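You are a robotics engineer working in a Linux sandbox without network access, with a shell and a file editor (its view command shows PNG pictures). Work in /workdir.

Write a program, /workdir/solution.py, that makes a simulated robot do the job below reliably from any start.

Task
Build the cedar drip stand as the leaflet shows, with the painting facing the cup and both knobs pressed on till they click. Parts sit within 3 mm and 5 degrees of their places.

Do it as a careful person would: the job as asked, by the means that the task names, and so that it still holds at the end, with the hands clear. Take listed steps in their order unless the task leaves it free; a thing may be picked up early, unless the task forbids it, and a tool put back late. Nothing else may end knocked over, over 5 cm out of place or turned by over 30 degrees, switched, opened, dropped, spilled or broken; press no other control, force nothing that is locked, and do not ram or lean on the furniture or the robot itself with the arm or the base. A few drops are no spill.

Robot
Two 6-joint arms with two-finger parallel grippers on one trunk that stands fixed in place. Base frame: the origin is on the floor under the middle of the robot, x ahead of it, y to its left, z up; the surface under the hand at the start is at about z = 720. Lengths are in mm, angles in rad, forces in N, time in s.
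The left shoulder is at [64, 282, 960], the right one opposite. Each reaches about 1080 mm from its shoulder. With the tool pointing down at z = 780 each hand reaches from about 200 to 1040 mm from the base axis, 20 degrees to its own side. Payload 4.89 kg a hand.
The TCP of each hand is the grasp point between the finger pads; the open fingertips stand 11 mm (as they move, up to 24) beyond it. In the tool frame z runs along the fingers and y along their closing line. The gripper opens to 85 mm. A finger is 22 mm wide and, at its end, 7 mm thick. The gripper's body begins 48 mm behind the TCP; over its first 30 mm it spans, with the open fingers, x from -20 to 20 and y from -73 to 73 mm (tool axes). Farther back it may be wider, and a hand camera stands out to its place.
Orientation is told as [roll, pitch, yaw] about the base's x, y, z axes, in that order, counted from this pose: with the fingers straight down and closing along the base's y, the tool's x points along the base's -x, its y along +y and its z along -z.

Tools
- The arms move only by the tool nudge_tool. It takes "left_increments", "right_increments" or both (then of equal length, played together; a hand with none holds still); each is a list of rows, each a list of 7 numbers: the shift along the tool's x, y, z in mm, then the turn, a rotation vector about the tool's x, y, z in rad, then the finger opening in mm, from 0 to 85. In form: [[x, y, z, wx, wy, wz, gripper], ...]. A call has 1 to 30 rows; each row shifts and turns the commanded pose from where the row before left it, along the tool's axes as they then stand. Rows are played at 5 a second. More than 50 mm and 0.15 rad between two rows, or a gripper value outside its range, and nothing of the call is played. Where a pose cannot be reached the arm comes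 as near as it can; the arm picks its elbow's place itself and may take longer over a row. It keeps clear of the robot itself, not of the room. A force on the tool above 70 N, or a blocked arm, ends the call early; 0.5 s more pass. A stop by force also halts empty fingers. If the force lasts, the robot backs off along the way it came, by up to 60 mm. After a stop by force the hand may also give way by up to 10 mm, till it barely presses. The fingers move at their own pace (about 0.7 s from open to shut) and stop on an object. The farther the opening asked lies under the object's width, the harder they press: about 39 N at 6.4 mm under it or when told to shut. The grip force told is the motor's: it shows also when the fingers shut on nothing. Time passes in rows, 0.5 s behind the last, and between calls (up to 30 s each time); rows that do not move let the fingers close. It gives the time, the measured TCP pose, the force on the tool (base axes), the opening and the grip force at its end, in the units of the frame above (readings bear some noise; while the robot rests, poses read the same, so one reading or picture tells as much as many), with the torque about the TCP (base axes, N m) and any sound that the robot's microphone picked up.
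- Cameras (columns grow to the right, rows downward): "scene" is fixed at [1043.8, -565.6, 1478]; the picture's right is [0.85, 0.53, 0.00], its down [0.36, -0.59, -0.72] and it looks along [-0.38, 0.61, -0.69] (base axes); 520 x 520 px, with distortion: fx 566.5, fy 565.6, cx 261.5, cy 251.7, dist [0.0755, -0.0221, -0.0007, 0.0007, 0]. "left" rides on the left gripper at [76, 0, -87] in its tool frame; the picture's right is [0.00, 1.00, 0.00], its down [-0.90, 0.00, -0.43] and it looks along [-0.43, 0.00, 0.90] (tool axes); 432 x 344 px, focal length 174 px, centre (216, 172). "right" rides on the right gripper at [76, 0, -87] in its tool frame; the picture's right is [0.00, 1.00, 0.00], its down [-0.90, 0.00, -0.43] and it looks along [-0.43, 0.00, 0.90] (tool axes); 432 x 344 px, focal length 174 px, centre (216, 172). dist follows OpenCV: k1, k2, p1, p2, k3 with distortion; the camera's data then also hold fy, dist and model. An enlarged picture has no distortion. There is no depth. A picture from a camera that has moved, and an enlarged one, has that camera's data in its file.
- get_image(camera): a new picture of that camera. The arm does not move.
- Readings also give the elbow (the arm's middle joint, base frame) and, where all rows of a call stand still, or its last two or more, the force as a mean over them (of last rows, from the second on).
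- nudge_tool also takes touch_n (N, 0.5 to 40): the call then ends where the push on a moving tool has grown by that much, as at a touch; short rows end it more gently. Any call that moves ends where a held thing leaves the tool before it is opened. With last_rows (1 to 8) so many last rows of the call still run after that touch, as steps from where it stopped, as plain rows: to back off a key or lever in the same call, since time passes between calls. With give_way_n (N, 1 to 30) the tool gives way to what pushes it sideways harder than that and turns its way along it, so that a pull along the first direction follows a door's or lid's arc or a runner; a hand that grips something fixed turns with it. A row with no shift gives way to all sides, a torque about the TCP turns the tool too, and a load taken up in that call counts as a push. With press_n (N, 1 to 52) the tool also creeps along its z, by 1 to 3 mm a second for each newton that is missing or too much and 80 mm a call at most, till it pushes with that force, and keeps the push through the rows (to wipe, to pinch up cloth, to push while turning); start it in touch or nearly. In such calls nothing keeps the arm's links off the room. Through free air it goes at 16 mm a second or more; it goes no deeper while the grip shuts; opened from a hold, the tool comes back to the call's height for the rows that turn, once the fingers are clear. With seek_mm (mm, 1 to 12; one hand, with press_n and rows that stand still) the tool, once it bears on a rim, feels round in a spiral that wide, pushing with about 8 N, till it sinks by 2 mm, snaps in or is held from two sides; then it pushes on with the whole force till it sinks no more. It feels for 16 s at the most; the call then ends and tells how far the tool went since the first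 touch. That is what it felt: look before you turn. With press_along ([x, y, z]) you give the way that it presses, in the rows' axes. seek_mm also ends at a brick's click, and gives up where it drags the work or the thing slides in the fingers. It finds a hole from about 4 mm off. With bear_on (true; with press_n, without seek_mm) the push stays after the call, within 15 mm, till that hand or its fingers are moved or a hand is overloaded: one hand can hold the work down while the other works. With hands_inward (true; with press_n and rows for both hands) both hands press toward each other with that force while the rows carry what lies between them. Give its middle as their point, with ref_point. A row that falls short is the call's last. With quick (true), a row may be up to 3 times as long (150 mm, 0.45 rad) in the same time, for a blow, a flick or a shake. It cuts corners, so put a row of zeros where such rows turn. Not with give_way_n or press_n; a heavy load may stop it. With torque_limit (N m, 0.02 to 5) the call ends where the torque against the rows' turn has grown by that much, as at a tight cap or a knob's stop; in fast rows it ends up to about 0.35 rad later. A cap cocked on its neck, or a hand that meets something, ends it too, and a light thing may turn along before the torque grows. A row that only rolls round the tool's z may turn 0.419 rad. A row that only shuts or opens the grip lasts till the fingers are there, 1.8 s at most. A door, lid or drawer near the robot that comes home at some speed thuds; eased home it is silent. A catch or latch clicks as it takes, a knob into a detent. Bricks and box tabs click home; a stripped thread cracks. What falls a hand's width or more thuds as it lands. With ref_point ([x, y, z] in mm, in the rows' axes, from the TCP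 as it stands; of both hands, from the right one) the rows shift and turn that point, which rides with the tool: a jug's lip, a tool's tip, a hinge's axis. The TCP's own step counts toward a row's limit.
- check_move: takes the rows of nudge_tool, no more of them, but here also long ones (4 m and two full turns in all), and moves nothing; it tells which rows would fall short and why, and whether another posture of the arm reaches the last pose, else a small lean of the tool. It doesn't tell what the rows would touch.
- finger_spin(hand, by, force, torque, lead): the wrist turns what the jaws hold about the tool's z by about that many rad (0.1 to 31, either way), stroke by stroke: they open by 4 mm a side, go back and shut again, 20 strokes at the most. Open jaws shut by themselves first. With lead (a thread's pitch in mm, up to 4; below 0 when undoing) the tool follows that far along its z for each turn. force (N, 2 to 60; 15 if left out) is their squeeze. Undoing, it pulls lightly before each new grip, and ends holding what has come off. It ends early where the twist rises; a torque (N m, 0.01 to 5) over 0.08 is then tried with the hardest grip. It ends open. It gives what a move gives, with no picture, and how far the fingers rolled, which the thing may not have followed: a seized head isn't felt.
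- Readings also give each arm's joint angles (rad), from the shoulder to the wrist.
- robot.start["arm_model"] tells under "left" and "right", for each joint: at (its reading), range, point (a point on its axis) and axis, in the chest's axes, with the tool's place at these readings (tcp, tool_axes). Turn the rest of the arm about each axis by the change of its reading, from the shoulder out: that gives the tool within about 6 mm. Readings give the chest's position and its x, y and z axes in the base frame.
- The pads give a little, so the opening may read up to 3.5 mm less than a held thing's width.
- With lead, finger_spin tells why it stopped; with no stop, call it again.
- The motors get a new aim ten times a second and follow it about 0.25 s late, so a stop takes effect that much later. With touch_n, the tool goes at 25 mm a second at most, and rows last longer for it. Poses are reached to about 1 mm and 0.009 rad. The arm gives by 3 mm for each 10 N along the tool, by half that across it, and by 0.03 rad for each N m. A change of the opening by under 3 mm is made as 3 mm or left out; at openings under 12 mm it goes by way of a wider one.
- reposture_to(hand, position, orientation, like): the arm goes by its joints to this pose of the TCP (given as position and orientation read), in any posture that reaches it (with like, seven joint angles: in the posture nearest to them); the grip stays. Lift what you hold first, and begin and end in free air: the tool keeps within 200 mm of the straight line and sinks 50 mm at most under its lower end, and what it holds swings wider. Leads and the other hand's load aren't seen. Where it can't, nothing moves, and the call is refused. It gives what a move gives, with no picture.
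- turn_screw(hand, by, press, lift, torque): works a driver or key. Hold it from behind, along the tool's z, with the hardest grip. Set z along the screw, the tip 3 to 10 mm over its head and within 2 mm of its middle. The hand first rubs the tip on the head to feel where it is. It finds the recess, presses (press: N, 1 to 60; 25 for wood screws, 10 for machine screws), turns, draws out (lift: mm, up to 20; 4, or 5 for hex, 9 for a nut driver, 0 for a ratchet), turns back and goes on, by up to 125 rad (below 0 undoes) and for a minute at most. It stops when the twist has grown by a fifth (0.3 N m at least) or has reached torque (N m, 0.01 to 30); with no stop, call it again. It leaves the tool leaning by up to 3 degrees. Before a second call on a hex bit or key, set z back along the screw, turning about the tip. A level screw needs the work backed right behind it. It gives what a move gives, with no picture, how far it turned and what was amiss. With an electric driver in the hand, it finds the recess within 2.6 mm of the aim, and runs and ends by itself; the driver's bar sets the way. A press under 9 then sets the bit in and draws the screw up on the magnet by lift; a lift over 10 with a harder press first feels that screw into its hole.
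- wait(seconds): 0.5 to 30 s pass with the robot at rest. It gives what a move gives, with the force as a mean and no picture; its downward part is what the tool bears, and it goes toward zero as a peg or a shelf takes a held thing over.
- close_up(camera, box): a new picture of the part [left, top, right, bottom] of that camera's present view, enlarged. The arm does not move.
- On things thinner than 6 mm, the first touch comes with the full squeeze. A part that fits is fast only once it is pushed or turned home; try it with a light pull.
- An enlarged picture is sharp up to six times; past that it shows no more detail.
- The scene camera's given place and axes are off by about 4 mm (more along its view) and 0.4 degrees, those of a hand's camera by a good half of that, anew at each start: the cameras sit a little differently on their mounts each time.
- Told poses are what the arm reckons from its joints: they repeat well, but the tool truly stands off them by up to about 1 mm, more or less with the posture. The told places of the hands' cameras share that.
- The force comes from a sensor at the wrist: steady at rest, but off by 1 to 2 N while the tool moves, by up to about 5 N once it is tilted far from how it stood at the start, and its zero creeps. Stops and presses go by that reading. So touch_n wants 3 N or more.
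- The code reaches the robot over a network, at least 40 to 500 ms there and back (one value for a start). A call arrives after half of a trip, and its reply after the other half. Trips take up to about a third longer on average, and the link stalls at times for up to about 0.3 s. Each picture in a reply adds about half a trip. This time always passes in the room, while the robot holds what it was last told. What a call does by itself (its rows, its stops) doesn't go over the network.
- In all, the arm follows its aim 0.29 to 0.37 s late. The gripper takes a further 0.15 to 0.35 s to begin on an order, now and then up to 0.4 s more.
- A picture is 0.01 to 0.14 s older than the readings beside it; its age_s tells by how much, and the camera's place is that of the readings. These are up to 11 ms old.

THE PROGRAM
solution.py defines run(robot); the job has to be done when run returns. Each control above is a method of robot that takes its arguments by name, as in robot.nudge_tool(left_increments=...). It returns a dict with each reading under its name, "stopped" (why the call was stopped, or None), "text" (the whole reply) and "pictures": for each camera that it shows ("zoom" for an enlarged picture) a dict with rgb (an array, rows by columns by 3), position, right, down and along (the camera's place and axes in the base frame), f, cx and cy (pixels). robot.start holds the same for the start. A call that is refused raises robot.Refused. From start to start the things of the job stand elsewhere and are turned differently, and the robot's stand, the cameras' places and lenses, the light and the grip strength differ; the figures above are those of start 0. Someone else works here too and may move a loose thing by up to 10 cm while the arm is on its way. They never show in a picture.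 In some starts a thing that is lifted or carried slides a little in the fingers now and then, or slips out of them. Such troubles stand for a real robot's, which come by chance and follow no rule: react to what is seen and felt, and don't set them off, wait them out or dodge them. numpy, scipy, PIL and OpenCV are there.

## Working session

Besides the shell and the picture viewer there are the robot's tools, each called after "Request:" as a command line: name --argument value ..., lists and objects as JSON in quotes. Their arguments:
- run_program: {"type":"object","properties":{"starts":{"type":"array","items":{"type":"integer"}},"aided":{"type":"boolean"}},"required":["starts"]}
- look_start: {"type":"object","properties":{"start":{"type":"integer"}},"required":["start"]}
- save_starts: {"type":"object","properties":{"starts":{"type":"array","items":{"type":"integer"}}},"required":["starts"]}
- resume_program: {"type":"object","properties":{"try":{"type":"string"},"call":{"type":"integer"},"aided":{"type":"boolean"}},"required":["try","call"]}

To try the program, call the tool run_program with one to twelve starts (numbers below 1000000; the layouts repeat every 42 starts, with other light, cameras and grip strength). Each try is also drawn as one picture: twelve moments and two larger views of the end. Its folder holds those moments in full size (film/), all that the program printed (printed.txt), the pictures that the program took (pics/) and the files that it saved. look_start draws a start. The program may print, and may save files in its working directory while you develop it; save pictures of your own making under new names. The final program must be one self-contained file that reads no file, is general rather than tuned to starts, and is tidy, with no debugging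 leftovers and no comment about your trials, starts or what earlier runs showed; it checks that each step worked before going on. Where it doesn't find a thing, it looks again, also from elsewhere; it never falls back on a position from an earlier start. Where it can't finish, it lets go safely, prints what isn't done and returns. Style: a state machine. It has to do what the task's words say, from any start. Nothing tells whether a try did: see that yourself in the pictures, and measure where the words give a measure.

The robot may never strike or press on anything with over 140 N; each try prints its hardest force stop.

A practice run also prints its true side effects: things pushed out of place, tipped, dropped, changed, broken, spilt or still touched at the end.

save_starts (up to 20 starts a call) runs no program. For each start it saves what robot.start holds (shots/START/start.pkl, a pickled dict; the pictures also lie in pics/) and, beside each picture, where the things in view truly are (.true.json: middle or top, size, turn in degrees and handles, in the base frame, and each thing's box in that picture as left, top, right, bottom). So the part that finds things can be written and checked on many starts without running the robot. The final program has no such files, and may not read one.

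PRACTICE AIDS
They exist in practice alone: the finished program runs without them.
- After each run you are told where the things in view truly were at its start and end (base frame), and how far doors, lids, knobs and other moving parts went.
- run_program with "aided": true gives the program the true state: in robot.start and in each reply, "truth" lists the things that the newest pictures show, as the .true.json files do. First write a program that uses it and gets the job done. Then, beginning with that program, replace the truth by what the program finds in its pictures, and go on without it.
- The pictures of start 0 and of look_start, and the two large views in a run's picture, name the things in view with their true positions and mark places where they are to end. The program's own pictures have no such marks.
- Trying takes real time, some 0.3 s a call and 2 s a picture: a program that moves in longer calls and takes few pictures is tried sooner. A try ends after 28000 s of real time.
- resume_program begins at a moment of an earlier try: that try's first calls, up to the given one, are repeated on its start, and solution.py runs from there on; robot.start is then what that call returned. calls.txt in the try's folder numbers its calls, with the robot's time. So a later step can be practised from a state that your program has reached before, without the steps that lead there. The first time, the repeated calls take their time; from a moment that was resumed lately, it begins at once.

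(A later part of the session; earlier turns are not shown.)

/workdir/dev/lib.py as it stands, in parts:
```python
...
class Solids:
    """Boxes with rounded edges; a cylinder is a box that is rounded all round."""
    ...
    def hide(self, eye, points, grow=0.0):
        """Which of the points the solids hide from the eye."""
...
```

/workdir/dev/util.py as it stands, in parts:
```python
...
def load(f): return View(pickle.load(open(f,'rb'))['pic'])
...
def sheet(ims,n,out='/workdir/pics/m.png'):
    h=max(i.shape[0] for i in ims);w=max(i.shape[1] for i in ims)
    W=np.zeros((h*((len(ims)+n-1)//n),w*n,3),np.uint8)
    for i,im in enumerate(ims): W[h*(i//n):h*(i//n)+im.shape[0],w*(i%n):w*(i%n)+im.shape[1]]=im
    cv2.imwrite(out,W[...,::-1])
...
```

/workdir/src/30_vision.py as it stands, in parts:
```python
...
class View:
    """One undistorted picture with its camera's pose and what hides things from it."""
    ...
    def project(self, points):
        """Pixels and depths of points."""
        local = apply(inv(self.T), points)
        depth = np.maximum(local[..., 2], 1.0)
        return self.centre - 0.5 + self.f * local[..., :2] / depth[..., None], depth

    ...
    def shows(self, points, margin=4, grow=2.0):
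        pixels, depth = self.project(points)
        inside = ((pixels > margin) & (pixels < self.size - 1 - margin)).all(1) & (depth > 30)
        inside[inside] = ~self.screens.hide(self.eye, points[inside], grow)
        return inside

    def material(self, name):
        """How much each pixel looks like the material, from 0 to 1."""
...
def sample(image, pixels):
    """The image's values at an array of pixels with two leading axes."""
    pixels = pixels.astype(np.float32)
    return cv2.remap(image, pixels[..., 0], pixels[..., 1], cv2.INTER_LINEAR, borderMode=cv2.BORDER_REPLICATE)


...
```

```bash
cd /workdir && cat src/30_vision.py src/40_arm.py
```

```text
# ---------------------------------------------------------------- pictures

def ramp(x, low, high):
    return np.clip((x - low) / (high - low), 0, 1)


class View:
    """One undistorted picture with its camera's pose and what hides things from it."""

    def __init__(self, picture, correction=np.eye(4)):
        axes = frame(picture["along"], picture["down"])
        self.told = pose(axes, picture["position"])
        self.T = self.told @ correction
        self.f, self.centre = picture["f"], vec(picture["cx"], picture["cy"])
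        self.rgb = np.asarray(picture["rgb"], np.float32)
        self.size = vec(self.rgb.shape[1], self.rgb.shape[0])
        self.screens = Solids()
        smooth = cv2.GaussianBlur(self.rgb, (0, 0), 0.8)
        r, g, b = np.log(smooth + 6).transpose(2, 0, 1)
        self.light = smooth.mean(2)
        self.warmth, self.yellow = r - g, g - b
        self.redness = self.warmth - 0.8 * self.yellow
        self.masks = {}

    @property
    def eye(self):
        return self.T[:3, 3]

    def project(self, points):
        """Pixels and depths of points."""
        local = apply(inv(self.T), points)
        depth = np.maximum(local[..., 2], 1.0)
        return self.centre - 0.5 + self.f * local[..., :2] / depth[..., None], depth

    def rays(self, pixels):
        flat = (np.asarray(pixels, float) + 0.5 - self.centre) / self.f
        return unit(np.concatenate([flat, np.ones_like(flat[..., :1])], -1)) @ self.T[:3, :3].T

    def on_level(self, pixels, z):
        rays = self.rays(pixels)
        return self.eye + rays * ((z - self.eye[2]) / np.minimum(rays[..., 2:], -1e-3))

    def shows(self, points, margin=4, grow=2.0):
        pixels, depth = self.project(points)
        inside = ((pixels > margin) & (pixels < self.size - 1 - margin)).all(1) & (depth > 30)
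        inside[inside] = ~self.screens.hide(self.eye, points[inside], grow)
        return inside

    def material(self, name):
        """How much each pixel looks like the material, from 0 to 1."""
        if name not in self.masks:
            if name == "cedar":
                mask = ramp(self.redness, 0.07, 0.17) * ramp(self.warmth, 0.3, 0.42)
            elif name == "dark":
                mask = ramp(self.redness, 0.03, 0.13) * ramp(self.light, 125, 85)
            elif name == "blue":
                mask = ramp(self.warmth + self.yellow, 0.25, -0.1)
            elif name == "pale":
                mask = ramp(self.redness, 0.13, 0.05) * ramp(self.warmth, 0.55, 0.42) * ramp(self.light, 30, 55)
            elif name == "grey":
                mask = ramp(self.warmth + self.yellow, 0.85, 0.68) * ramp(self.light, 30, 50)
            else:
                mask = np.ones_like(self.light)
            self.masks[name] = mask.astype(np.float32)
        return self.masks[name]


def sample(image, pixels):
    """The image's values at an array of pixels with two leading axes."""
    pixels = pixels.astype(np.float32)
    return cv2.remap(image, pixels[..., 0], pixels[..., 1], cv2.INTER_LINEAR, borderMode=cv2.BORDER_REPLICATE)


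class Traces:
    """A view's edge strength along the normals of a shape's edges, around one pose."""

    def __init__(self, shape, T, view, reach, pivot, screens):
        samples = shape.outline(apply(inv(T), view.eye))
        points = apply(T, samples[:, 0])
        keep = view.shows(points) & ~screens.hide(view.eye, points, -0.8)
        self.samples, points = samples[keep], points[keep]
        self.count = len(points)
        if self.count < 4:
            self.count = 0
            return
        tangents, inwards = (self.samples[:, k] @ T[:3, :3].T for k in (1, 3))
        pixels, depth = view.project(points)
        along = unit(view.project(points + 0.1 * tangents)[0] - pixels)
        across = along[:, ::-1] * vec(1, -1)
        into = view.project(points + 0.1 * inwards)[0] - pixels
        across *= np.where((across * into).sum(1) < 0, -1, 1)[:, None]
        self.pixels, self.across, self.scale = pixels, across, view.f / depth
        pull = np.column_stack([across, -((pixels + 0.5 - view.centre) * across).sum(1) / view.f])
        pull = pull @ inv(view.T)[:3, :3] @ T[:3, :3] * self.scale[:, None]
        self.slopes = np.hstack([pull, np.cross(self.samples[:, 0] - pivot, pull)])
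        self.half = int(np.clip(reach * np.median(self.scale), 3, 60)) + 4
        steps = np.arange(-self.half, self.half + 1.0)
        grid = pixels[:, None] + across[:, None] * steps[:, None]
        layers = np.dstack([view.light, view.redness, view.warmth, view.material(shape.material)])
        trace = sum(sample(layers, grid + k * along[:, None]) for k in (-1.5, 0, 1.5)) / 3
        change = np.gradient(trace[..., :3], axis=1)
        change[..., 0] /= ndimage.uniform_filter1d(trace[..., 0], 9, axis=1) + 15
        self.strength = np.sqrt(change ** 2 @ vec(1.0, 1.2, 0.5))
        inside = np.maximum(np.roll(trace[..., 3], -2, 1), np.roll(trace[..., 3], -3, 1))
        peak = (self.strength >= np.roll(self.strength, 1, 1)) & (self.strength > np.roll(self.strength, -1, 1))
        peak[:, :2] = peak[:, -3:] = False
        self.peaks = peak * ramp(self.strength, 0.008, 0.035) * (0.15 + 0.85 * inside)
        self.peaks *= 0.7 + 0.3 * ramp(self.strength, 0.03, 0.12)
        before, after = np.roll(self.strength, 1, 1), np.roll(self.strength, -1, 1)
        bend = np.minimum(before + after - 2 * self.strength, -1e-6)
        self.places = steps + np.clip(0.5 * (before - after) / bend, -0.5, 0.5)

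    def support(self, moves, width):
        """For each small move of the shape, how much edge lies under its samples."""
        steps = np.arange(-self.half, self.half + 1.0)
        field = np.zeros_like(self.peaks)
        spread = max(width * np.median(self.scale), 0.8)
        for k in range(-int(2 * spread), int(2 * spread) + 1):
            near = abs(steps - k) <= self.half
            field = np.maximum(field, np.roll(self.peaks, k, 1) * near * np.exp(-0.5 * (k / spread) ** 2))
        index = np.clip(np.rint(moves @ self.slopes.T).astype(int) + self.half, 0, 2 * self.half)
        return field[np.arange(self.count), index].sum(1)

    def match(self, move, width):
        """For each sample the offset of its likeliest edge, in pixels, and a weight."""
        spread = np.maximum(width * self.scale, 0.9)[:, None]
        miss = (self.places - (self.slopes @ move)[:, None]) / spread
        weights = self.peaks / (1 + miss ** 2) ** 2
        best = np.arange(self.count), weights.argmax(1)
        return self.places[best], weights[best]


class Fit:
    """A fitted pose, with the share and the number of edge samples that agree."""

    def __init__(self, T, share=0.0, count=0):
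        self.T, self.share, self.count = T, share, count

    def good(self, share=0.5, count=25):
        return self.share >= share and self.count >= count


def nudged(T, move, pivot):
    R = turn(move[3:])
    return T @ pose(R, move[:3] + pivot - R @ pivot)


def fit(shape, T, views, shift, angle, screens=Solids(), pivot=None, tries=1200):
    """Fit the shape's pose to the views, starting from T.

    `shift` (mm) and `angle` (degrees) tell how far off T may be along and about the
    shape's own axes; a 3x3 `shift` or `angle` gives other axes as its columns.
    """
    centres = shape.solids.poses[:, :3, 3]
    pivot = centres[0] if pivot is None else np.asarray(pivot, float)
    basis = np.zeros((6, 6))
    for k, spread in ((0, shift), (3, rad(angle))):
        basis[k:k + 3, k:k + 3] = spread if np.ndim(spread) == 2 else np.eye(3) * spread
    extent = np.linalg.norm(shape.samples[:, 0] - pivot, axis=1).max()
    reach = 1.3 * np.hypot(np.linalg.norm(basis[:3], axis=0).max(),
                           extent * np.linalg.norm(basis[3:], axis=0).max())
    random = np.random.default_rng(1)
    state, result = np.zeros(6), Fit(T)
    for stage, width in enumerate((max(reach / 6, 0.5), max(reach / 14, 0.35), 0.3, 0.2)):
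        now = nudged(T, basis @ state, pivot)
        traces = [Traces(shape, now, v, max(reach / 3 ** stage, 1.5), pivot, screens) for v in views]
        traces = [t for t in traces if t.count]
        if not traces:
            return Fit(T)
        step = np.zeros(6)
        if stage < 2 and tries:
            for scatter in (0.55 / 3 ** stage, 0.2 / 3 ** stage):
                steps = step + random.normal(size=(tries, 6)) * scatter * random.uniform(0.2, 1.2, (tries, 1))
                steps[0] = step
                score = sum(t.support(steps @ basis.T, width) for t in traces)
                step = steps[np.argmax(score * (1 - 0.02 * ((state + steps) ** 2).sum(1)))]
        for _ in range(8):
            A, b = np.eye(6) * 4.0, -4.0 * state
            for t in traces:
                offsets, weights = t.match(basis @ step, width)
                J = t.slopes @ basis
                weights = weights / (1.0 + (0.5 * t.scale) ** 2)
                A, b = A + J.T @ (J * weights[:, None]), b + J.T @ (weights * offsets)
            step = np.linalg.solve(A, b)
        state = state + step
        agreement = np.concatenate([t.match(basis @ step, 0.6)[1] for t in traces])
        result = Fit(nudged(T, basis @ state, pivot), np.minimum(agreement / 0.5, 1).mean(), len(agreement))
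    return result


# ---------------------------------------------------------------- the arms

UPPER_ARM, FOREARM, WRIST_SIDE, WRIST_LINK, TOOL_LENGTH = 425.0, 392.0, 134.0, 100.0, 242.0
FULL_OPEN, PAD_WIDTH = 85.0, 22.0


def fingertip(opening):
    """How far the fingertips stand beyond the TCP."""
    return np.interp(opening, (0, 25, 40, 62, 72, 85), (24.4, 24.4, 22.9, 19.0, 16.0, 11.4))


def finger_solids(opening):
    tip, y = fingertip(opening), opening / 2
    pads, links = Solids(), Solids()
    for s in (1, -1):
        pads += Solids.box((-11, 11), (s * y, s * (y + 7)), (tip - 38, tip))
        pads += Solids.box((-8, 8), (s * (y + 7), s * (y + 13)), (tip - 38, tip - 6))
        links += Solids.box((-15, 15), (s * (y + 3), s * (y + 24)), (tip - 56, tip - 38))
        links += Solids.box((-19, 19), (s * min(y + 3, 15), s * (58 + 0.36 * y)), (-86, tip - 52))
    return pads, links


def hand_solids(mount):
    """The hand's rigid parts: palm, body, the camera on its stalk and the box opposite."""
    return (Solids.box((-20, 20), (-40, 40), (-110, -48)) + Solids.cylinder(42, (-200, -104))
            + Solids.box((-55, -27), (-15, 15), (-123, -85))
            + Solids.box((-14, 14), (-14, 14), (-28, 0), mount)
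            + Solids.box((36, 72), (-8, 8), (-128, -100)))


class Kinematics:
    """One arm, elbow up and wrist down. Joints: swing, shoulder, elbow, pitch, lean, roll."""

    def __init__(self, foot):
        self.foot = np.asarray(foot, float)
        self.side = -np.sign(self.foot[1])

    def joints(self, T, slack=6.0):
        """The joints for a tool pose, or None where it is out of reach by `slack`."""
        z = T[:3, 2]
        wrist = T[:3, 3] - TOOL_LENGTH * z - self.foot
        spread = np.hypot(wrist[0], wrist[1])
        if spread < 2 * WRIST_SIDE:
            return None
        swing = np.arctan2(wrist[1], wrist[0]) - np.arcsin(self.side * WRIST_SIDE / spread)
        ahead, across = vec(np.cos(swing), np.sin(swing), 0), vec(-np.sin(swing), np.cos(swing), 0)
        lean, pitch = np.arcsin(np.clip(z @ across, -1, 1)), np.arctan2(z @ ahead, -z[2])
        link = np.cos(pitch) * ahead + np.sin(pitch) * EZ
        roll = np.arctan2(T[:3, 1] @ link, -T[:3, 0] @ link)
        r, h = wrist @ ahead - WRIST_LINK * np.cos(pitch), wrist[2] - WRIST_LINK * np.sin(pitch)
        span = np.hypot(r, h)
        if span > UPPER_ARM + FOREARM - slack or span < 200 or abs(lean) > 1.3:
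            return None
        if abs(roll) > 3.05 - 0.01 * slack or not -1.3 < pitch < 1.5:
            return None
        elbow = np.arccos(np.clip((span ** 2 - UPPER_ARM ** 2 - FOREARM ** 2) / (2 * UPPER_ARM * FOREARM), -1, 1))
        shoulder = np.arctan2(h, r) + np.arctan2(FOREARM * np.sin(elbow), UPPER_ARM + FOREARM * np.cos(elbow))
        return vec(swing, shoulder, elbow, pitch, lean, roll)

    def spare(self, q):
        """How much farther the arm could stretch."""
        return UPPER_ARM + FOREARM - abs(UPPER_ARM + FOREARM * np.exp(1j * q[2]))

    def chain(self, q):
        """The tool's pose and the arm's links as (start, end, radius)."""
        swing, shoulder, elbow, pitch, lean, roll = q
        ahead, across = vec(np.cos(swing), np.sin(swing), 0), vec(-np.sin(swing), np.cos(swing), 0)
        inward = self.side * across

        def slope(angle):
            return np.cos(angle) * ahead + np.sin(angle) * EZ

        bend = self.foot + UPPER_ARM * slope(shoulder)
        end = bend + FOREARM * slope(shoulder - elbow)
        knuckle, link = end + WRIST_SIDE * inward, slope(pitch)
        wrist = knuckle + WRIST_LINK * link
        z = np.cos(lean) * slope(pitch - np.pi / 2) + np.sin(lean) * across
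        x = -np.cos(roll) * link - np.sin(roll) * np.cross(z, link)
        tool = pose(np.column_stack([x, np.cross(z, x), z]), wrist + TOOL_LENGTH * z)
        links = [(self.foot + 138 * inward, bend + 138 * inward, 62), (bend, end, 50),
                 (end - 20 * inward, knuckle, 48), (knuckle - 25 * link, wrist, 46),
                 (wrist - 25 * z, wrist + 50 * z, 46)]
        return tool, links

    def link_balls(self, q):
        return np.array([[*(a + (b - a) * t), r] for a, b, r in self.chain(q)[1]
                         for t in np.linspace(0, 1, int(np.linalg.norm(b - a) / 40) + 2)])

    def link_solids(self, q):
        solids = Solids()
        for a, b, r in self.chain(q)[1]:
            along = pose(frame(b - a, vec(0.3, 0.5, 0.8)), a)
            solids += Solids.cylinder(r, (-0.7 * r, np.linalg.norm(b - a) + 0.7 * r), along)
        return solids


def make_pads():
    """The open finger pads in the tool's frame, by which a hand's camera is set right."""
    s = Shape("any", 1.0)
    for k in (1, -1):
        s.line((11, k * 44.0, -23), (11, k * 44.0, 5), EX, k * EY)
        s.line((11, k * 49.1, -23), (11, k * 49.1, 5), EX, -k * EY)
        s.line((-10.8, k * 42.5, -23), (-10.8, k * 42.5, 5), -k * EY, EX)
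        s.line((-6, k * 42.5, 11.0), (6, k * 42.5, 11.0), -k * EY, -EZ, 0.5)
        s.line((11, k * 44.5, -26.45), (11, k * 48.7, -26.45), EX, EZ, 0.3)
        s.line((9.8, k * 44.5, 9.4), (9.8, k * 48.7, 9.4), EX, -EZ, 0.3)
    s.solid(Solids.box((-11, 11), (-42, 42), (-20, 11)), screen=False)
    return s


PADS = make_pads()


class Arm:
    """One arm with its hand and camera: what it was told, what it reads and what it holds."""

    def __init__(self, robot, name, readings):
        self.robot, self.name, self.readings = robot, name, readings
        foot = vec(*readings["chest position"]) + readings["arm_model"][name]["point"][0]
        self.kinematics = Kinematics(foot)
        self.aim, self.grip = self.T, FULL_OPEN
        picture = robot.start["pictures"][name]
        self.mount = inv(self.T) @ View(picture).T
        self.told_mount = self.mount
        self.focal, self.centre = picture["f"], vec(picture["cx"], picture["cy"])
        self.size = vec(*picture["rgb"].shape[1::-1])
        self.body = hand_solids(self.mount)
        self.body_balls = balls(self.body, 14)
        self.finger_balls = {}
        self.part, self.hold = None, None

    def reading(self, key):
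        return self.readings[f"{self.name}_{key}"]

    @property
    def T(self):
        R = Rotation.from_euler("xyz", self.reading("orientation")).as_matrix() @ DOWN
        return pose(R, self.reading("position"))

    @property
    def opening(self):
        return self.reading("opening")

    @property
    def force(self):
        return vec(*self.readings.get(f"{self.name}_mean force", self.reading("ft_force")))

    def note(self, reply):
        for hand in HANDS:
            self.readings.pop(f"{hand}_mean force", None)
        self.readings.update(reply)
        return reply

    def rest(self, seconds=0.5):
        return self.note(self.robot.wait(seconds=seconds))

    def balls_at(self, opening):
        """Balls that line the pads, and the rest of the hand, in the tool's frame."""
        key = round(opening)
        if key not in self.finger_balls:
            pads, links = finger_solids(key)
            self.finger_balls[key] = balls(pads, 2.5), np.vstack([balls(links, 7), self.body_balls])
        return self.finger_balls[key]

    def solids(self, own_view=False):
        """The arm as it stands; for its own camera, only what lies before the lens."""
        pads, links = finger_solids(self.opening)
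        if own_view:
            return (pads + links + Solids.box((-20, 20), (-40, 40), (-110, -48))).placed(self.T)
        hand = (pads + links + self.body).placed(self.T)
        q = self.kinematics.joints(self.T, 0.0)
        return hand if q is None else hand + self.kinematics.link_solids(q)

    def play(self, poses, grip=None, step=45.0, angle=0.13, **options):
        """Move through the poses in straight lines; returns the last reply."""
        self.grip = self.grip if grip is None else float(np.clip(grip, 0, FULL_OPEN))
        track = [self.aim]
        for goal in poses:
            start = track[-1]
            distance, degrees = gap(start, goal)
            n = int(np.ceil(max(distance / step, rad(degrees) / angle, 1e-9)))
            track += [blend(start, goal, (i + 1) / n) for i in range(n)]
        for first in range(0, len(track) - 1, 30):
            piece = track[first:first + 31]
            steps = [inv(a) @ b for a, b in zip(piece, piece[1:])]
            rows = [[*map(float, s[:3, 3]), *map(float, turn_of(s[:3, :3])), self.grip] for s in steps]
            reply = self.note(self.robot.nudge_tool(**{f"{self.name}_increments": rows}, **options))
            self.aim = piece[-1]
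            if reply["stopped"]:
                between = [blend(a, b, t) for a, b in zip(piece, piece[1:]) for t in np.linspace(0, 1, 11)]
                self.aim = min(between, key=lambda T: np.dot(gap(T, self.T), (1, 2)))
                break
        distance, degrees = gap(self.aim, self.T)
        if {"press_n", "give_way_n"} & set(options) or distance > 12 or degrees > 4:
            self.aim = self.T
        elif not options:
            self.aim = blend(self.aim, self.T, 0.3)
        return reply

    def set_fingers(self, opening):
        return self.play([self.aim], opening)

    def window(self, points, border):
        """The box of the camera's picture that holds the points."""
        local = apply(inv(self.T @ self.mount), points)
        pixels = self.centre + self.focal * local[:, :2] / np.maximum(local[:, 2:], 20)
        return enclosing_box(pixels, self.size, border * self.focal / max(np.median(local[:, 2]), 50))

    def picture(self, points=None, border=8.0):
        """A picture of the whole view, or one enlarged around the points."""
        if points is None:
            view = View(self.robot.get_image(camera=self.name)["pictures"][self.name])
        else:
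            view = View(self.robot.close_up(camera=self.name, box=self.window(points, border))["pictures"]["zoom"])
        view.T, view.screens = self.T @ self.mount, self.solids(own_view=True)
        return view

    def calibrate(self):
        """Find where the camera truly sits, from the open fingers that it sees."""
        self.mount = self.told_mount
        views = [self.picture(apply(self.T, list(itertools.product((-11, 11), (42 * k, 50 * k), (-26, 12)))), 7)
                 for k in (1, -1)]
        for view in views:
            view.T, view.screens = self.mount, Solids()
        found = fit(PADS, np.eye(4), views, 5.0, 0.3, pivot=self.mount[:3, 3], tries=4000)
        self.mount = inv(found.T) @ self.mount
        return found.good(0.7)


def enclosing_box(pixels, size, border):
    """A box of the picture's proportions around the pixels, for six times at the most."""
    low, high = np.clip(pixels.min(0) - border, 0, size), np.clip(pixels.max(0) + border, 0, size)
    half = size / 2 * np.clip(((high - low) / size).max(), 1 / 6, 1)
    middle = np.clip((low + high) / 2, half, size - half)
    return [round(float(x), 1) for x in (*(middle - half), *(middle + half))]
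```

```bash
cd /workdir && ls src dev && cat dev/util.py dev/probe3.py build.sh mont.py
```

```text
dev:
calib.pkl
calib.py
col.py
dims.py
dims2.py
dims3.py
lib.py
m2.py
mounts.py
padtest.py
probe2.py
probe3.py
probe_core.py
util.py

src:
10_geometry.py
20_shapes.py
30_vision.py
40_arm.py
import pickle,numpy as np,cv2,glob,json
from lib import *
np.set_printoptions(suppress=True,precision=2,linewidth=180)
def load(f): return View(pickle.load(open(f,'rb'))['pic'])
def overlay(view,items,k=2,screens=None):
    im=cv2.resize(np.clip(view.rgb,0,255).astype(np.uint8),None,fx=k,fy=k,interpolation=cv2.INTER_CUBIC)
    for shape,T in items:
        s=shape.outline(apply(inv(T),view.eye)); P=apply(T,s[:,0]); P=P[view.shows(P)]
        if screens is not None: P=P[~screens.hide(view.eye,P,-.8)]
        for u in view.project(P)[0]:
            c=((u+.5)*k-.5); cv2.circle(im,(int(c[0]*16),int(c[1]*16)),14,(0,255,255),-1,cv2.LINE_AA,4)
    return im
def sheet(ims,n,out='/workdir/pics/m.png'):
    h=max(i.shape[0] for i in ims);w=max(i.shape[1] for i in ims)
    W=np.zeros((h*((len(ims)+n-1)//n),w*n,3),np.uint8)
    for i,im in enumerate(ims): W[h*(i//n):h*(i//n)+im.shape[0],w*(i%n):w*(i%n)+im.shape[1]]=im
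    cv2.imwrite(out,W[...,::-1])
def show(T): return f'{T[:3,3]} yaw {yaw_of(T):.2f} z {T[:3,2]*100}'
def residuals(shape,T,view,reach=2):
    t=Traces(shape,T,view,reach,np.zeros(3),Solids())
    o,w=t.match(np.zeros(6),.8); d=o/t.scale
    groups={}
    for s,dd,ww in zip(t.samples,d,w):
        if ww<.1: continue
        p,tn=s[0],s[1]
        if abs(abs(tn).max()-1)<1e-6: key=('L',)+tuple(np.round(np.where(abs(tn)>.5,999,p),1))+tuple(np.round(s[3],1)+0)
        else: key=('C',round(p[2],1),round(float(s[3][2]),1),int(np.sign(np.cross(s[1],s[3])[2])),int(np.sign(p[0]))*(abs(p[0])>45))
        groups.setdefault(key,[]).append(dd)
    for k,v in groups.items():
        if len(v)>3: print('    ',' '.join(str(x) for x in k).replace('999.0','*'),len(v),f'inward {np.median(v):.2f} sd {np.std(v):.2f}')

import pickle
def jmove(arm,T):
    k=arm.kinematics; a,b=k.joints(arm.aim,0),k.joints(T)
    if b is None: print('unreachable',T[:3,3]); return False
    n=int(abs(b-a).max()/.1)+2
    arm.play([k.chain(a+(b-a)*t)[0] for t in np.linspace(0,1,n)[1:]]); return True
def run(robot):
    rd=dict(robot.start); arms={h:Arm(robot,h,rd) for h in HANDS}; data=[]
    for h,s in zip(HANDS,(1,-1)):
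        a=arms[h]; a.play([raised(a.aim,max(0,1060-a.aim[2,3]))]); jmove(a,pose(DOWN,(560,460*s,1080)))
    def keep(v,h): data.append(dict(hand=h,rgb=v.rgb.astype(np.uint8),T=v.T,f=v.f,centre=v.centre,screens=(v.screens.poses,v.screens.halves,v.screens.radii)))
    for h,s in zip(HANDS,(1,-1)):
        a=arms[h]; vs=[]
        for x,y,lean in ((560,460,-8),(840,330,8),(720,50,-5)):
            jmove(a,pose(about(EY,-lean)@DOWN,(x,y*s,1070)))
            if x==840: ok=a.calibrate(); print(h,ok,(inv(a.told_mount)@a.mount)[:3,3].round(1))
            vs.append((a.picture(),a.T))
        for v,T in vs: v.T=T@a.mount; keep(v,h)
        jmove(a,pose(DOWN,(520,480*s,1100)))
    v=View(robot.close_up(camera='scene',box=[0,0,520,520])['pictures']['zoom']); v.screens=arms['left'].solids()+arms['right'].solids(); keep(v,'scene')
    pickle.dump(data,open('survey.pkl','wb'))
#!/bin/bash
cd /workdir; cat src/*.py > dev/lib.py
import sys
from PIL import Image
out=sys.argv[1]; n=int(sys.argv[2]); ims=[Image.open(p).convert('RGB') for p in sys.argv[3:]]
w=max(i.width for i in ims);h=max(i.height for i in ims)
W=Image.new('RGB',(w*n,h*((len(ims)+n-1)//n)))
for i,im in enumerate(ims): W.paste(im,(w*(i%n),h*(i//n)))
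W.save(out)
```

```bash
cd /workdir && cat > dev/sv.py <<'EOF'
import sys; sys.path.insert(0,'/workdir/dev')
from util import *
def mkview(d):
    T=d['T']
    v=View(dict(along=T[:3,2],down=T[:3,1],position=T[:3,3],f=d['f'],cx=d['centre'][0],cy=d['centre'][1],rgb=d['rgb']))
    v.screens=Solids(*d['screens']); v.hand=d['hand']; return v
def survey(S,run='007'):
    return [mkview(d) for d in pickle.load(open(f'/workdir/runs/{run}_start{S}/survey.pkl','rb'))]
def truth(S):
    return json.load(open(f'/workdir/shots/{S}/pics/000_scene.true.json'))
if __name__=='__main__':
    vs=survey(int(sys.argv[1]))
    sheet([v.rgb.astype(np.uint8) for v in vs],3)
    print(json.dumps(truth(int(sys.argv[1])))[:3000])
EOF
cd dev && python sv.py 1
```

```text
{"time_s": 0.0, "things": [{"name": "cedar stand base", "centre": [719.0, 74.0, 732.0], "size": [170.0, 140.0, 24.0], "yaw": 105.0, "tilt": 0, "foot_top_z": [720.0, 744.0], "box": [198, 260, 321, 354]}, {"name": "grooved post", "centre": [714.0, -245.0, 756.0], "size": [24.0, 40.0, 205.0], "yaw": 91.0, "tilt": 90, "foot_top_z": [736.0, 776.0], "box": [42, 370, 160, 468]}, {"name": "grooved post", "centre": [713.0, -182.0, 756.0], "size": [24.0, 40.0, 205.0], "yaw": 91.0, "tilt": 90, "foot_top_z": [736.0, 776.0], "box": [82, 343, 197, 432]}, {"name": "painted panel", "centre": [641.0, -94.0, 788.0], "size": [110.0, 6.0, 120.0], "yaw": -179.0, "tilt": 0, "foot_top_z": [728.0, 848.0], "box": [113, 260, 179, 356]}, {"name": "little blue cup", "centre": [580.0, 465.0, 753.0], "size": [56.0, 55.0, 58.0], "yaw": -83.0, "tilt": 13, "foot_top_z": [718.0, 788.0], "box": [313, 158, 343, 193]}, {"name": "cedar top board", "centre": [765.0, 327.0, 747.0], "size": [170.0, 140.0, 14.0], "yaw": 91.0, "tilt": 0, "foot_top_z": [740.0, 754.0], "box":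 [311, 203, 427, 277]}, {"name": "new coffee sock", "centre": [605.0, 286.0, 786.0], "size": [78.0, 126.0, 92.0], "yaw": -179.0, "tilt": 0, "foot_top_z": [740.0, 832.0], "box": [257, 166, 308, 219]}, {"name": "dark knob", "centre": [738.0, -107.0, 740.0], "size": [25.0, 25.0, 32.0], "yaw": -163.0, "tilt": 86, "foot_top_z": [726.0, 754.0], "box": [177, 359, 202, 379]}, {"name": "dark knob", "centre": [852.0, 52.0, 732.0], "size": [25.0, 25.0, 32.0], "yaw": -17.0, "tilt": 86, "foot_top_z": [715.0, 748.0], "box": [311, 337, 334, 359]}, {"name": "sock board", "centre": [695.0, 326.0, 769.0], "size": [240.0, 310.0, 98.0], "yaw": 91.0, "tilt": 0, "foot_top_z": [720.0, 818.0], "box": [232, 173, 441, 299]}, {"name": "post board", "centre": [702.0, -164.0, 735.0], "size": [240.0, 310.0, 30.0], "yaw": 91.0, "tilt": 0, "foot_top_z": [720.0, 750.0], "box": [-9, 296, 287, 523]}, {"name": "drip stand leaflet", "centre": [447.0, 78.0, 853.0], "size": [420.0, 193.0, 265.0], "yaw": 91.0, "tilt": 0, "foot_top_z": [720.0, 985.0], "box": [-12, 66, 248, 322]}]}
```

View /workdir/pics/m.png

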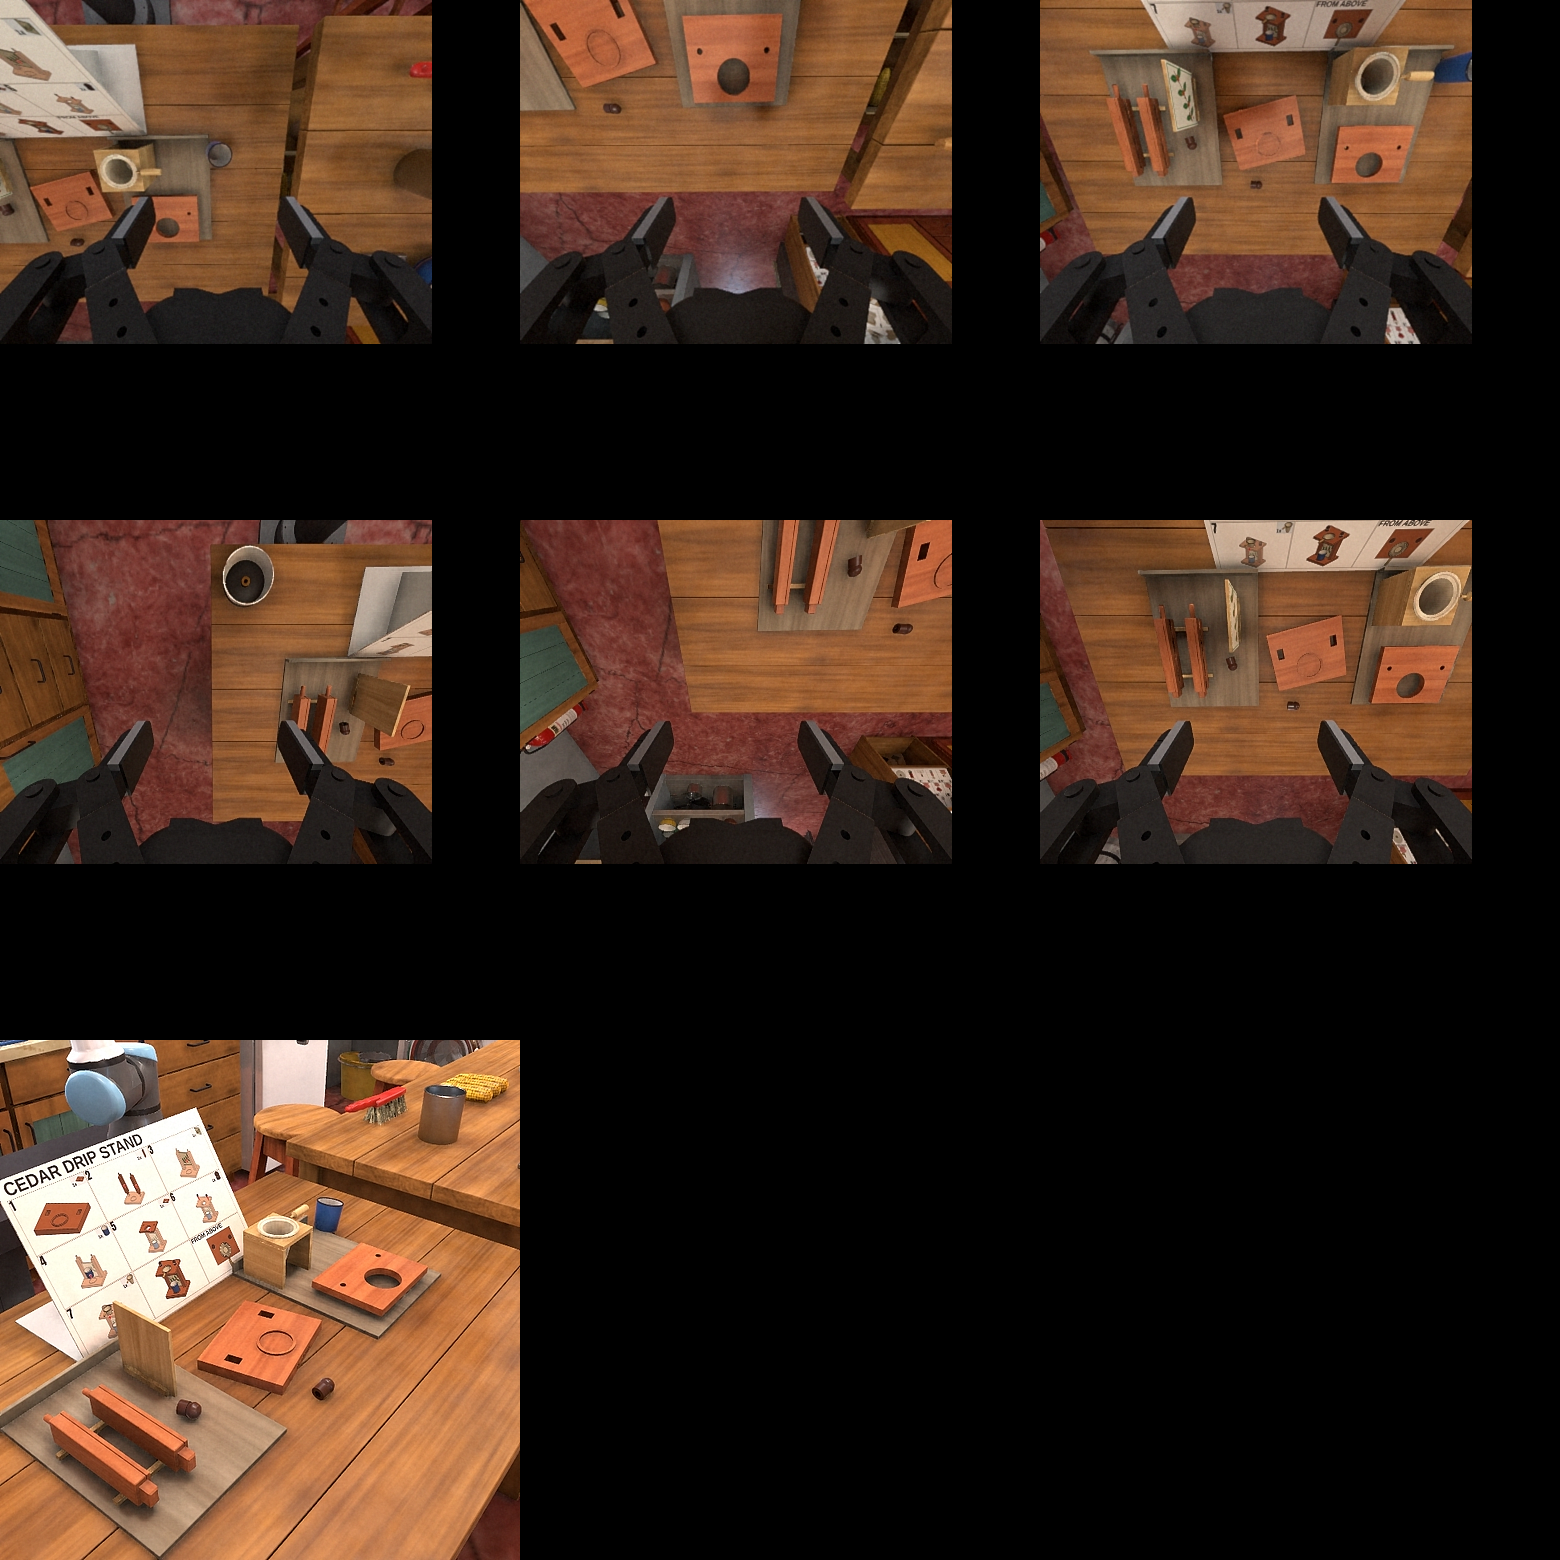

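```bash
cd /workdir && cat > dev/lv.py <<'EOF'
from sv import *
CELL=4.0
GX,GY=np.arange(300,1160,CELL),np.arange(-760,700,CELL)
def level_map(views,material,z,screens=Solids()):
    X,Y=np.meshgrid(GX,GY); P=np.stack([X,Y,np.full_like(X,z)],-1); flat=P.reshape(-1,3)
    tot=np.zeros(X.shape); cnt=np.zeros(X.shape)
    for v in views:
        seen=v.shows(flat); seen[seen]=~screens.hide(v.eye,flat[seen]); seen=seen.reshape(X.shape)
        m=sample(v.material(material),v.project(P)[0])
        tot+=seen*np.log(m+.08); cnt+=seen
    return np.where(cnt>0,np.exp(tot/np.maximum(cnt,1))-.08,0),cnt
if __name__=='__main__':
    import time
    ims=[]
    for S in map(int,sys.argv[1:]):
        vs=survey(S)[:6]; t=time.time()
        for mat,z in (('grey',728),('cedar',745),('dark',738),('blue',760),('pale',822)):
            m,c=level_map(vs,mat,z)
            im=np.dstack([m*255,m*255,np.maximum(m*255,(c==0)*90)]).clip(0,255).astype(np.uint8)[::-1]
            ims.append(im)
        print(time.time()-t)
    sheet(ims,5 if len(ims)<=10 else 10)
EOF
cd dev && python lv.py 1 2 3 6 7 9
```

```text
2.2563703060150146
2.1405396461486816
1.8188824653625488
1.6594953536987305
1.8161828517913818
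1.7103979587554932
```

View /workdir/pics/m.png

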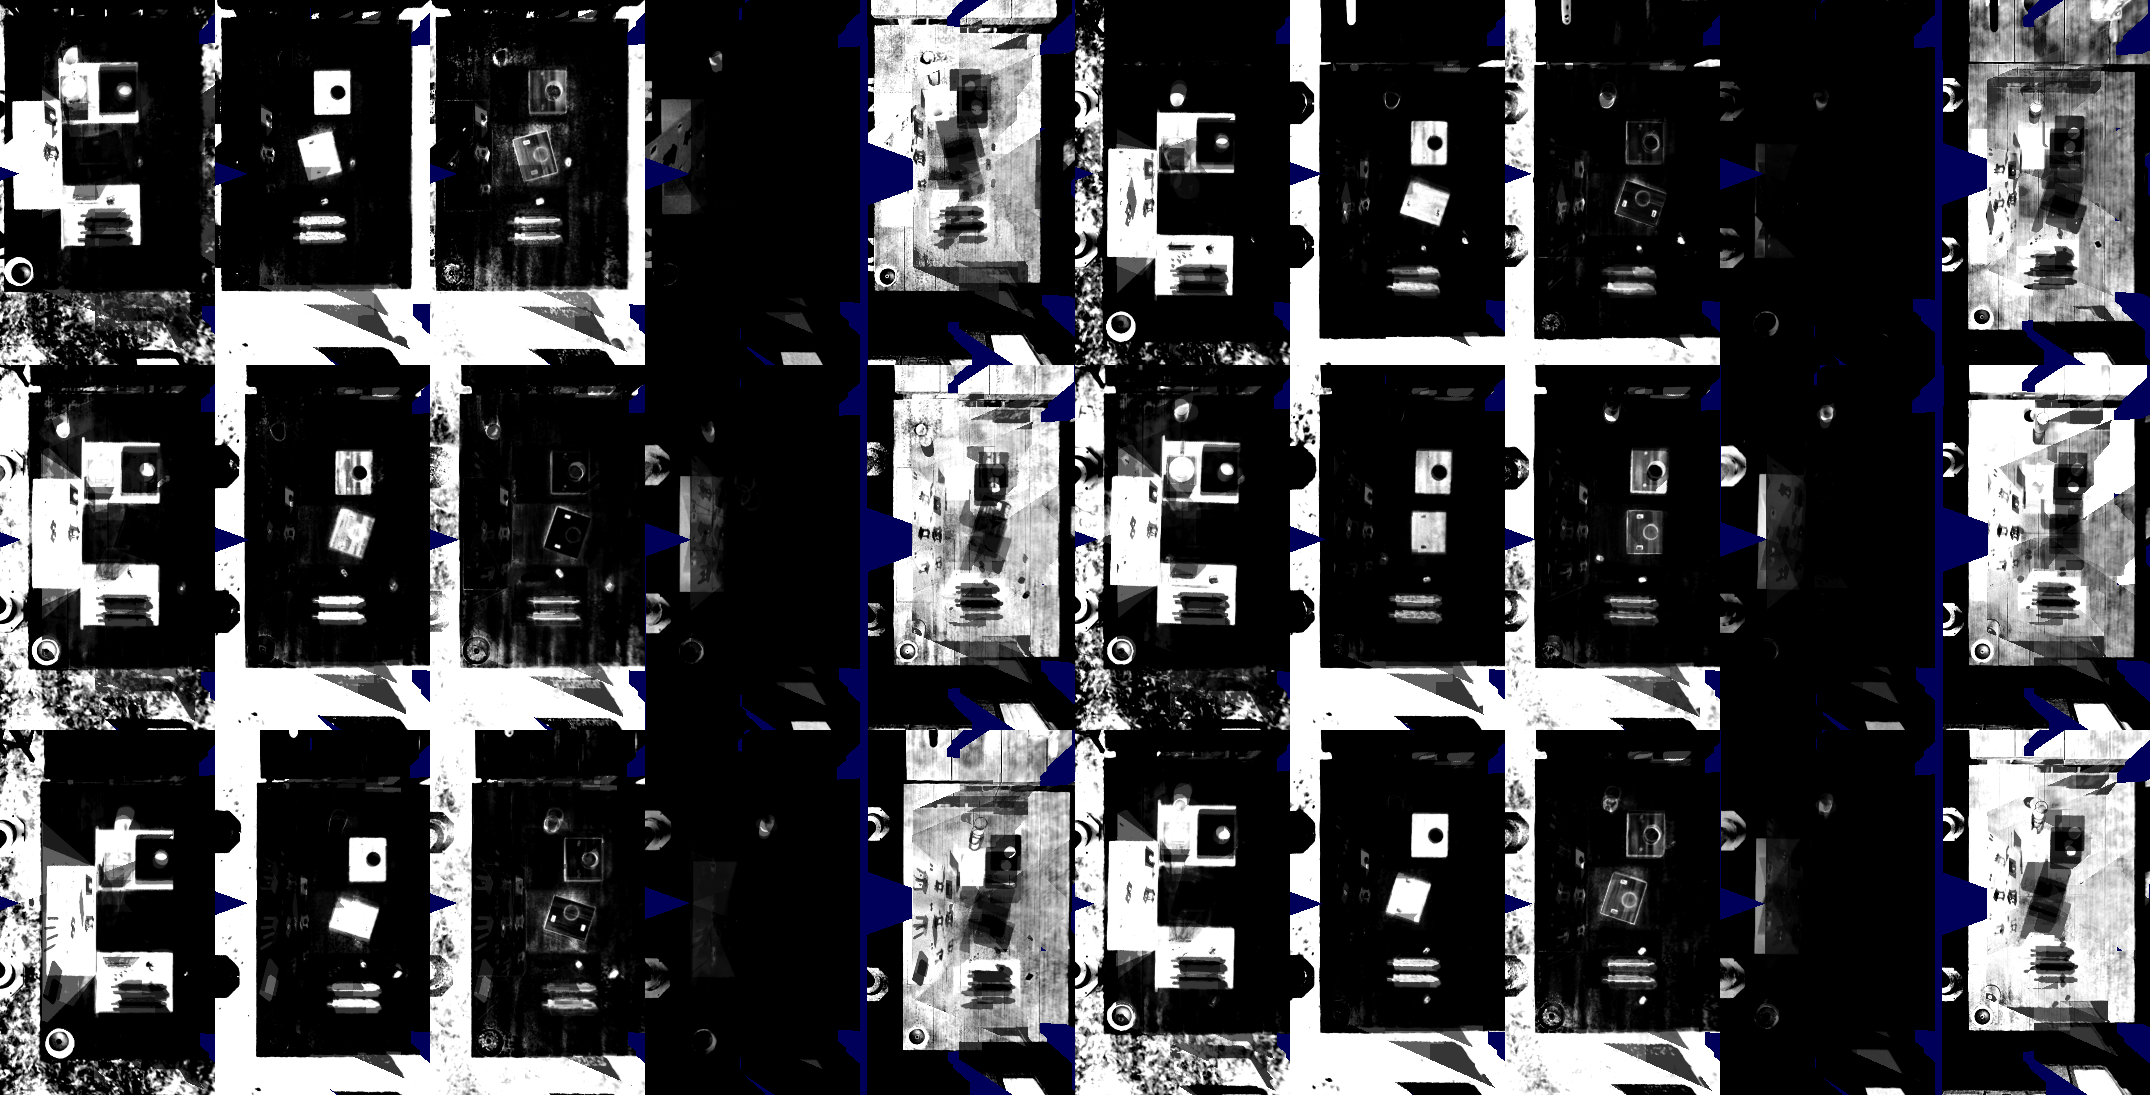

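```bash
cd /workdir && cat > dev/cs.py <<'EOF'
from sv import *
for S in (1,2,3,6,7,9,11,13,17,19):
    vs=survey(S); tr={t['name']:t for t in truth(S)['things']}
    out=[]
    for v in (vs[0],vs[2],vs[3],vs[5]):
        X,Y=np.meshgrid(np.arange(450,950,10.),np.arange(-450,450,10.)); P=np.stack([X,Y,X*0+720],-1).reshape(-1,3); P=P[v.shows(P)]
        u=v.project(P)[0][None]; a,b,l=[sample(x,u)[0] for x in (v.warmth,v.yellow,v.light)]
        k=(b>.35)&(a-.8*b<.12)
        out.append(f'{np.median(a[k]):.2f} {np.median(b[k]):.2f} {np.median(l[k]):3.0f} {k.mean():.2f}')
    print(S,' | '.join(out))
ims=[]
for S in (1,2,3,6,7,9,11,13,17,19):
    vs=survey(S); c=[t for t in truth(S)['things'] if 'blue' in t['name']]
    if not c: continue
    c=np.array(c[0]['centre'])
    for v in vs[:3]+vs[5:6]:
        u=v.project(c[None])[0][0]
        p=cv2.getRectSubPix(v.rgb,(64,64),tuple(map(float,u))); m=cv2.getRectSubPix(v.material('blue'),(64,64),tuple(map(float,u)))
        ims.append(cv2.resize(np.hstack([p,np.dstack([m*255]*3)]).clip(0,255).astype(np.uint8),None,fx=1.5,fy=1.5))
sheet(ims,8)
EOF
cd dev && python cs.py
```

```text
1 0.42 0.49  79 0.29 | 0.42 0.51  91 0.49 | 0.45 0.53  90 0.64 | 0.47 0.55  86 0.52
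2 0.45 0.59 114 0.67 | 0.49 0.64 112 0.51 | 0.44 0.58  89 0.40 | 0.47 0.63  89 0.47
3 0.40 0.46 133 0.43 | 0.43 0.51 121 0.38 | 0.42 0.47 108 0.53 | 0.44 0.50 100 0.38
6 0.35 0.52  72 0.48 | 0.37 0.54  68 0.44 | 0.46 0.58  98 0.59 | 0.48 0.58  94 0.46
7 0.42 0.53 103 0.62 | 0.45 0.56 101 0.36 | 0.44 0.54  94 0.40 | 0.47 0.56  97 0.34
9 0.40 0.51  91 0.38 | 0.42 0.53  89 0.39 | 0.40 0.48  95 0.51 | 0.43 0.51  97 0.38
11 0.43 0.45  88 0.35 | 0.44 0.48  82 0.34 | 0.41 0.46 101 0.50 | 0.44 0.48  95 0.37
13 0.39 0.50 135 0.63 | 0.42 0.58 108 0.58 | 0.44 0.56  98 0.43 | 0.45 0.60  94 0.56
17 0.47 0.58 106 0.67 | 0.48 0.63 109 0.61 | 0.47 0.60  84 0.44 | 0.48 0.63  93 0.59
19 0.43 0.52  87 0.60 | 0.47 0.59  80 0.47 | 0.43 0.50  87 0.28 | 0.44 0.55 106 0.45
```

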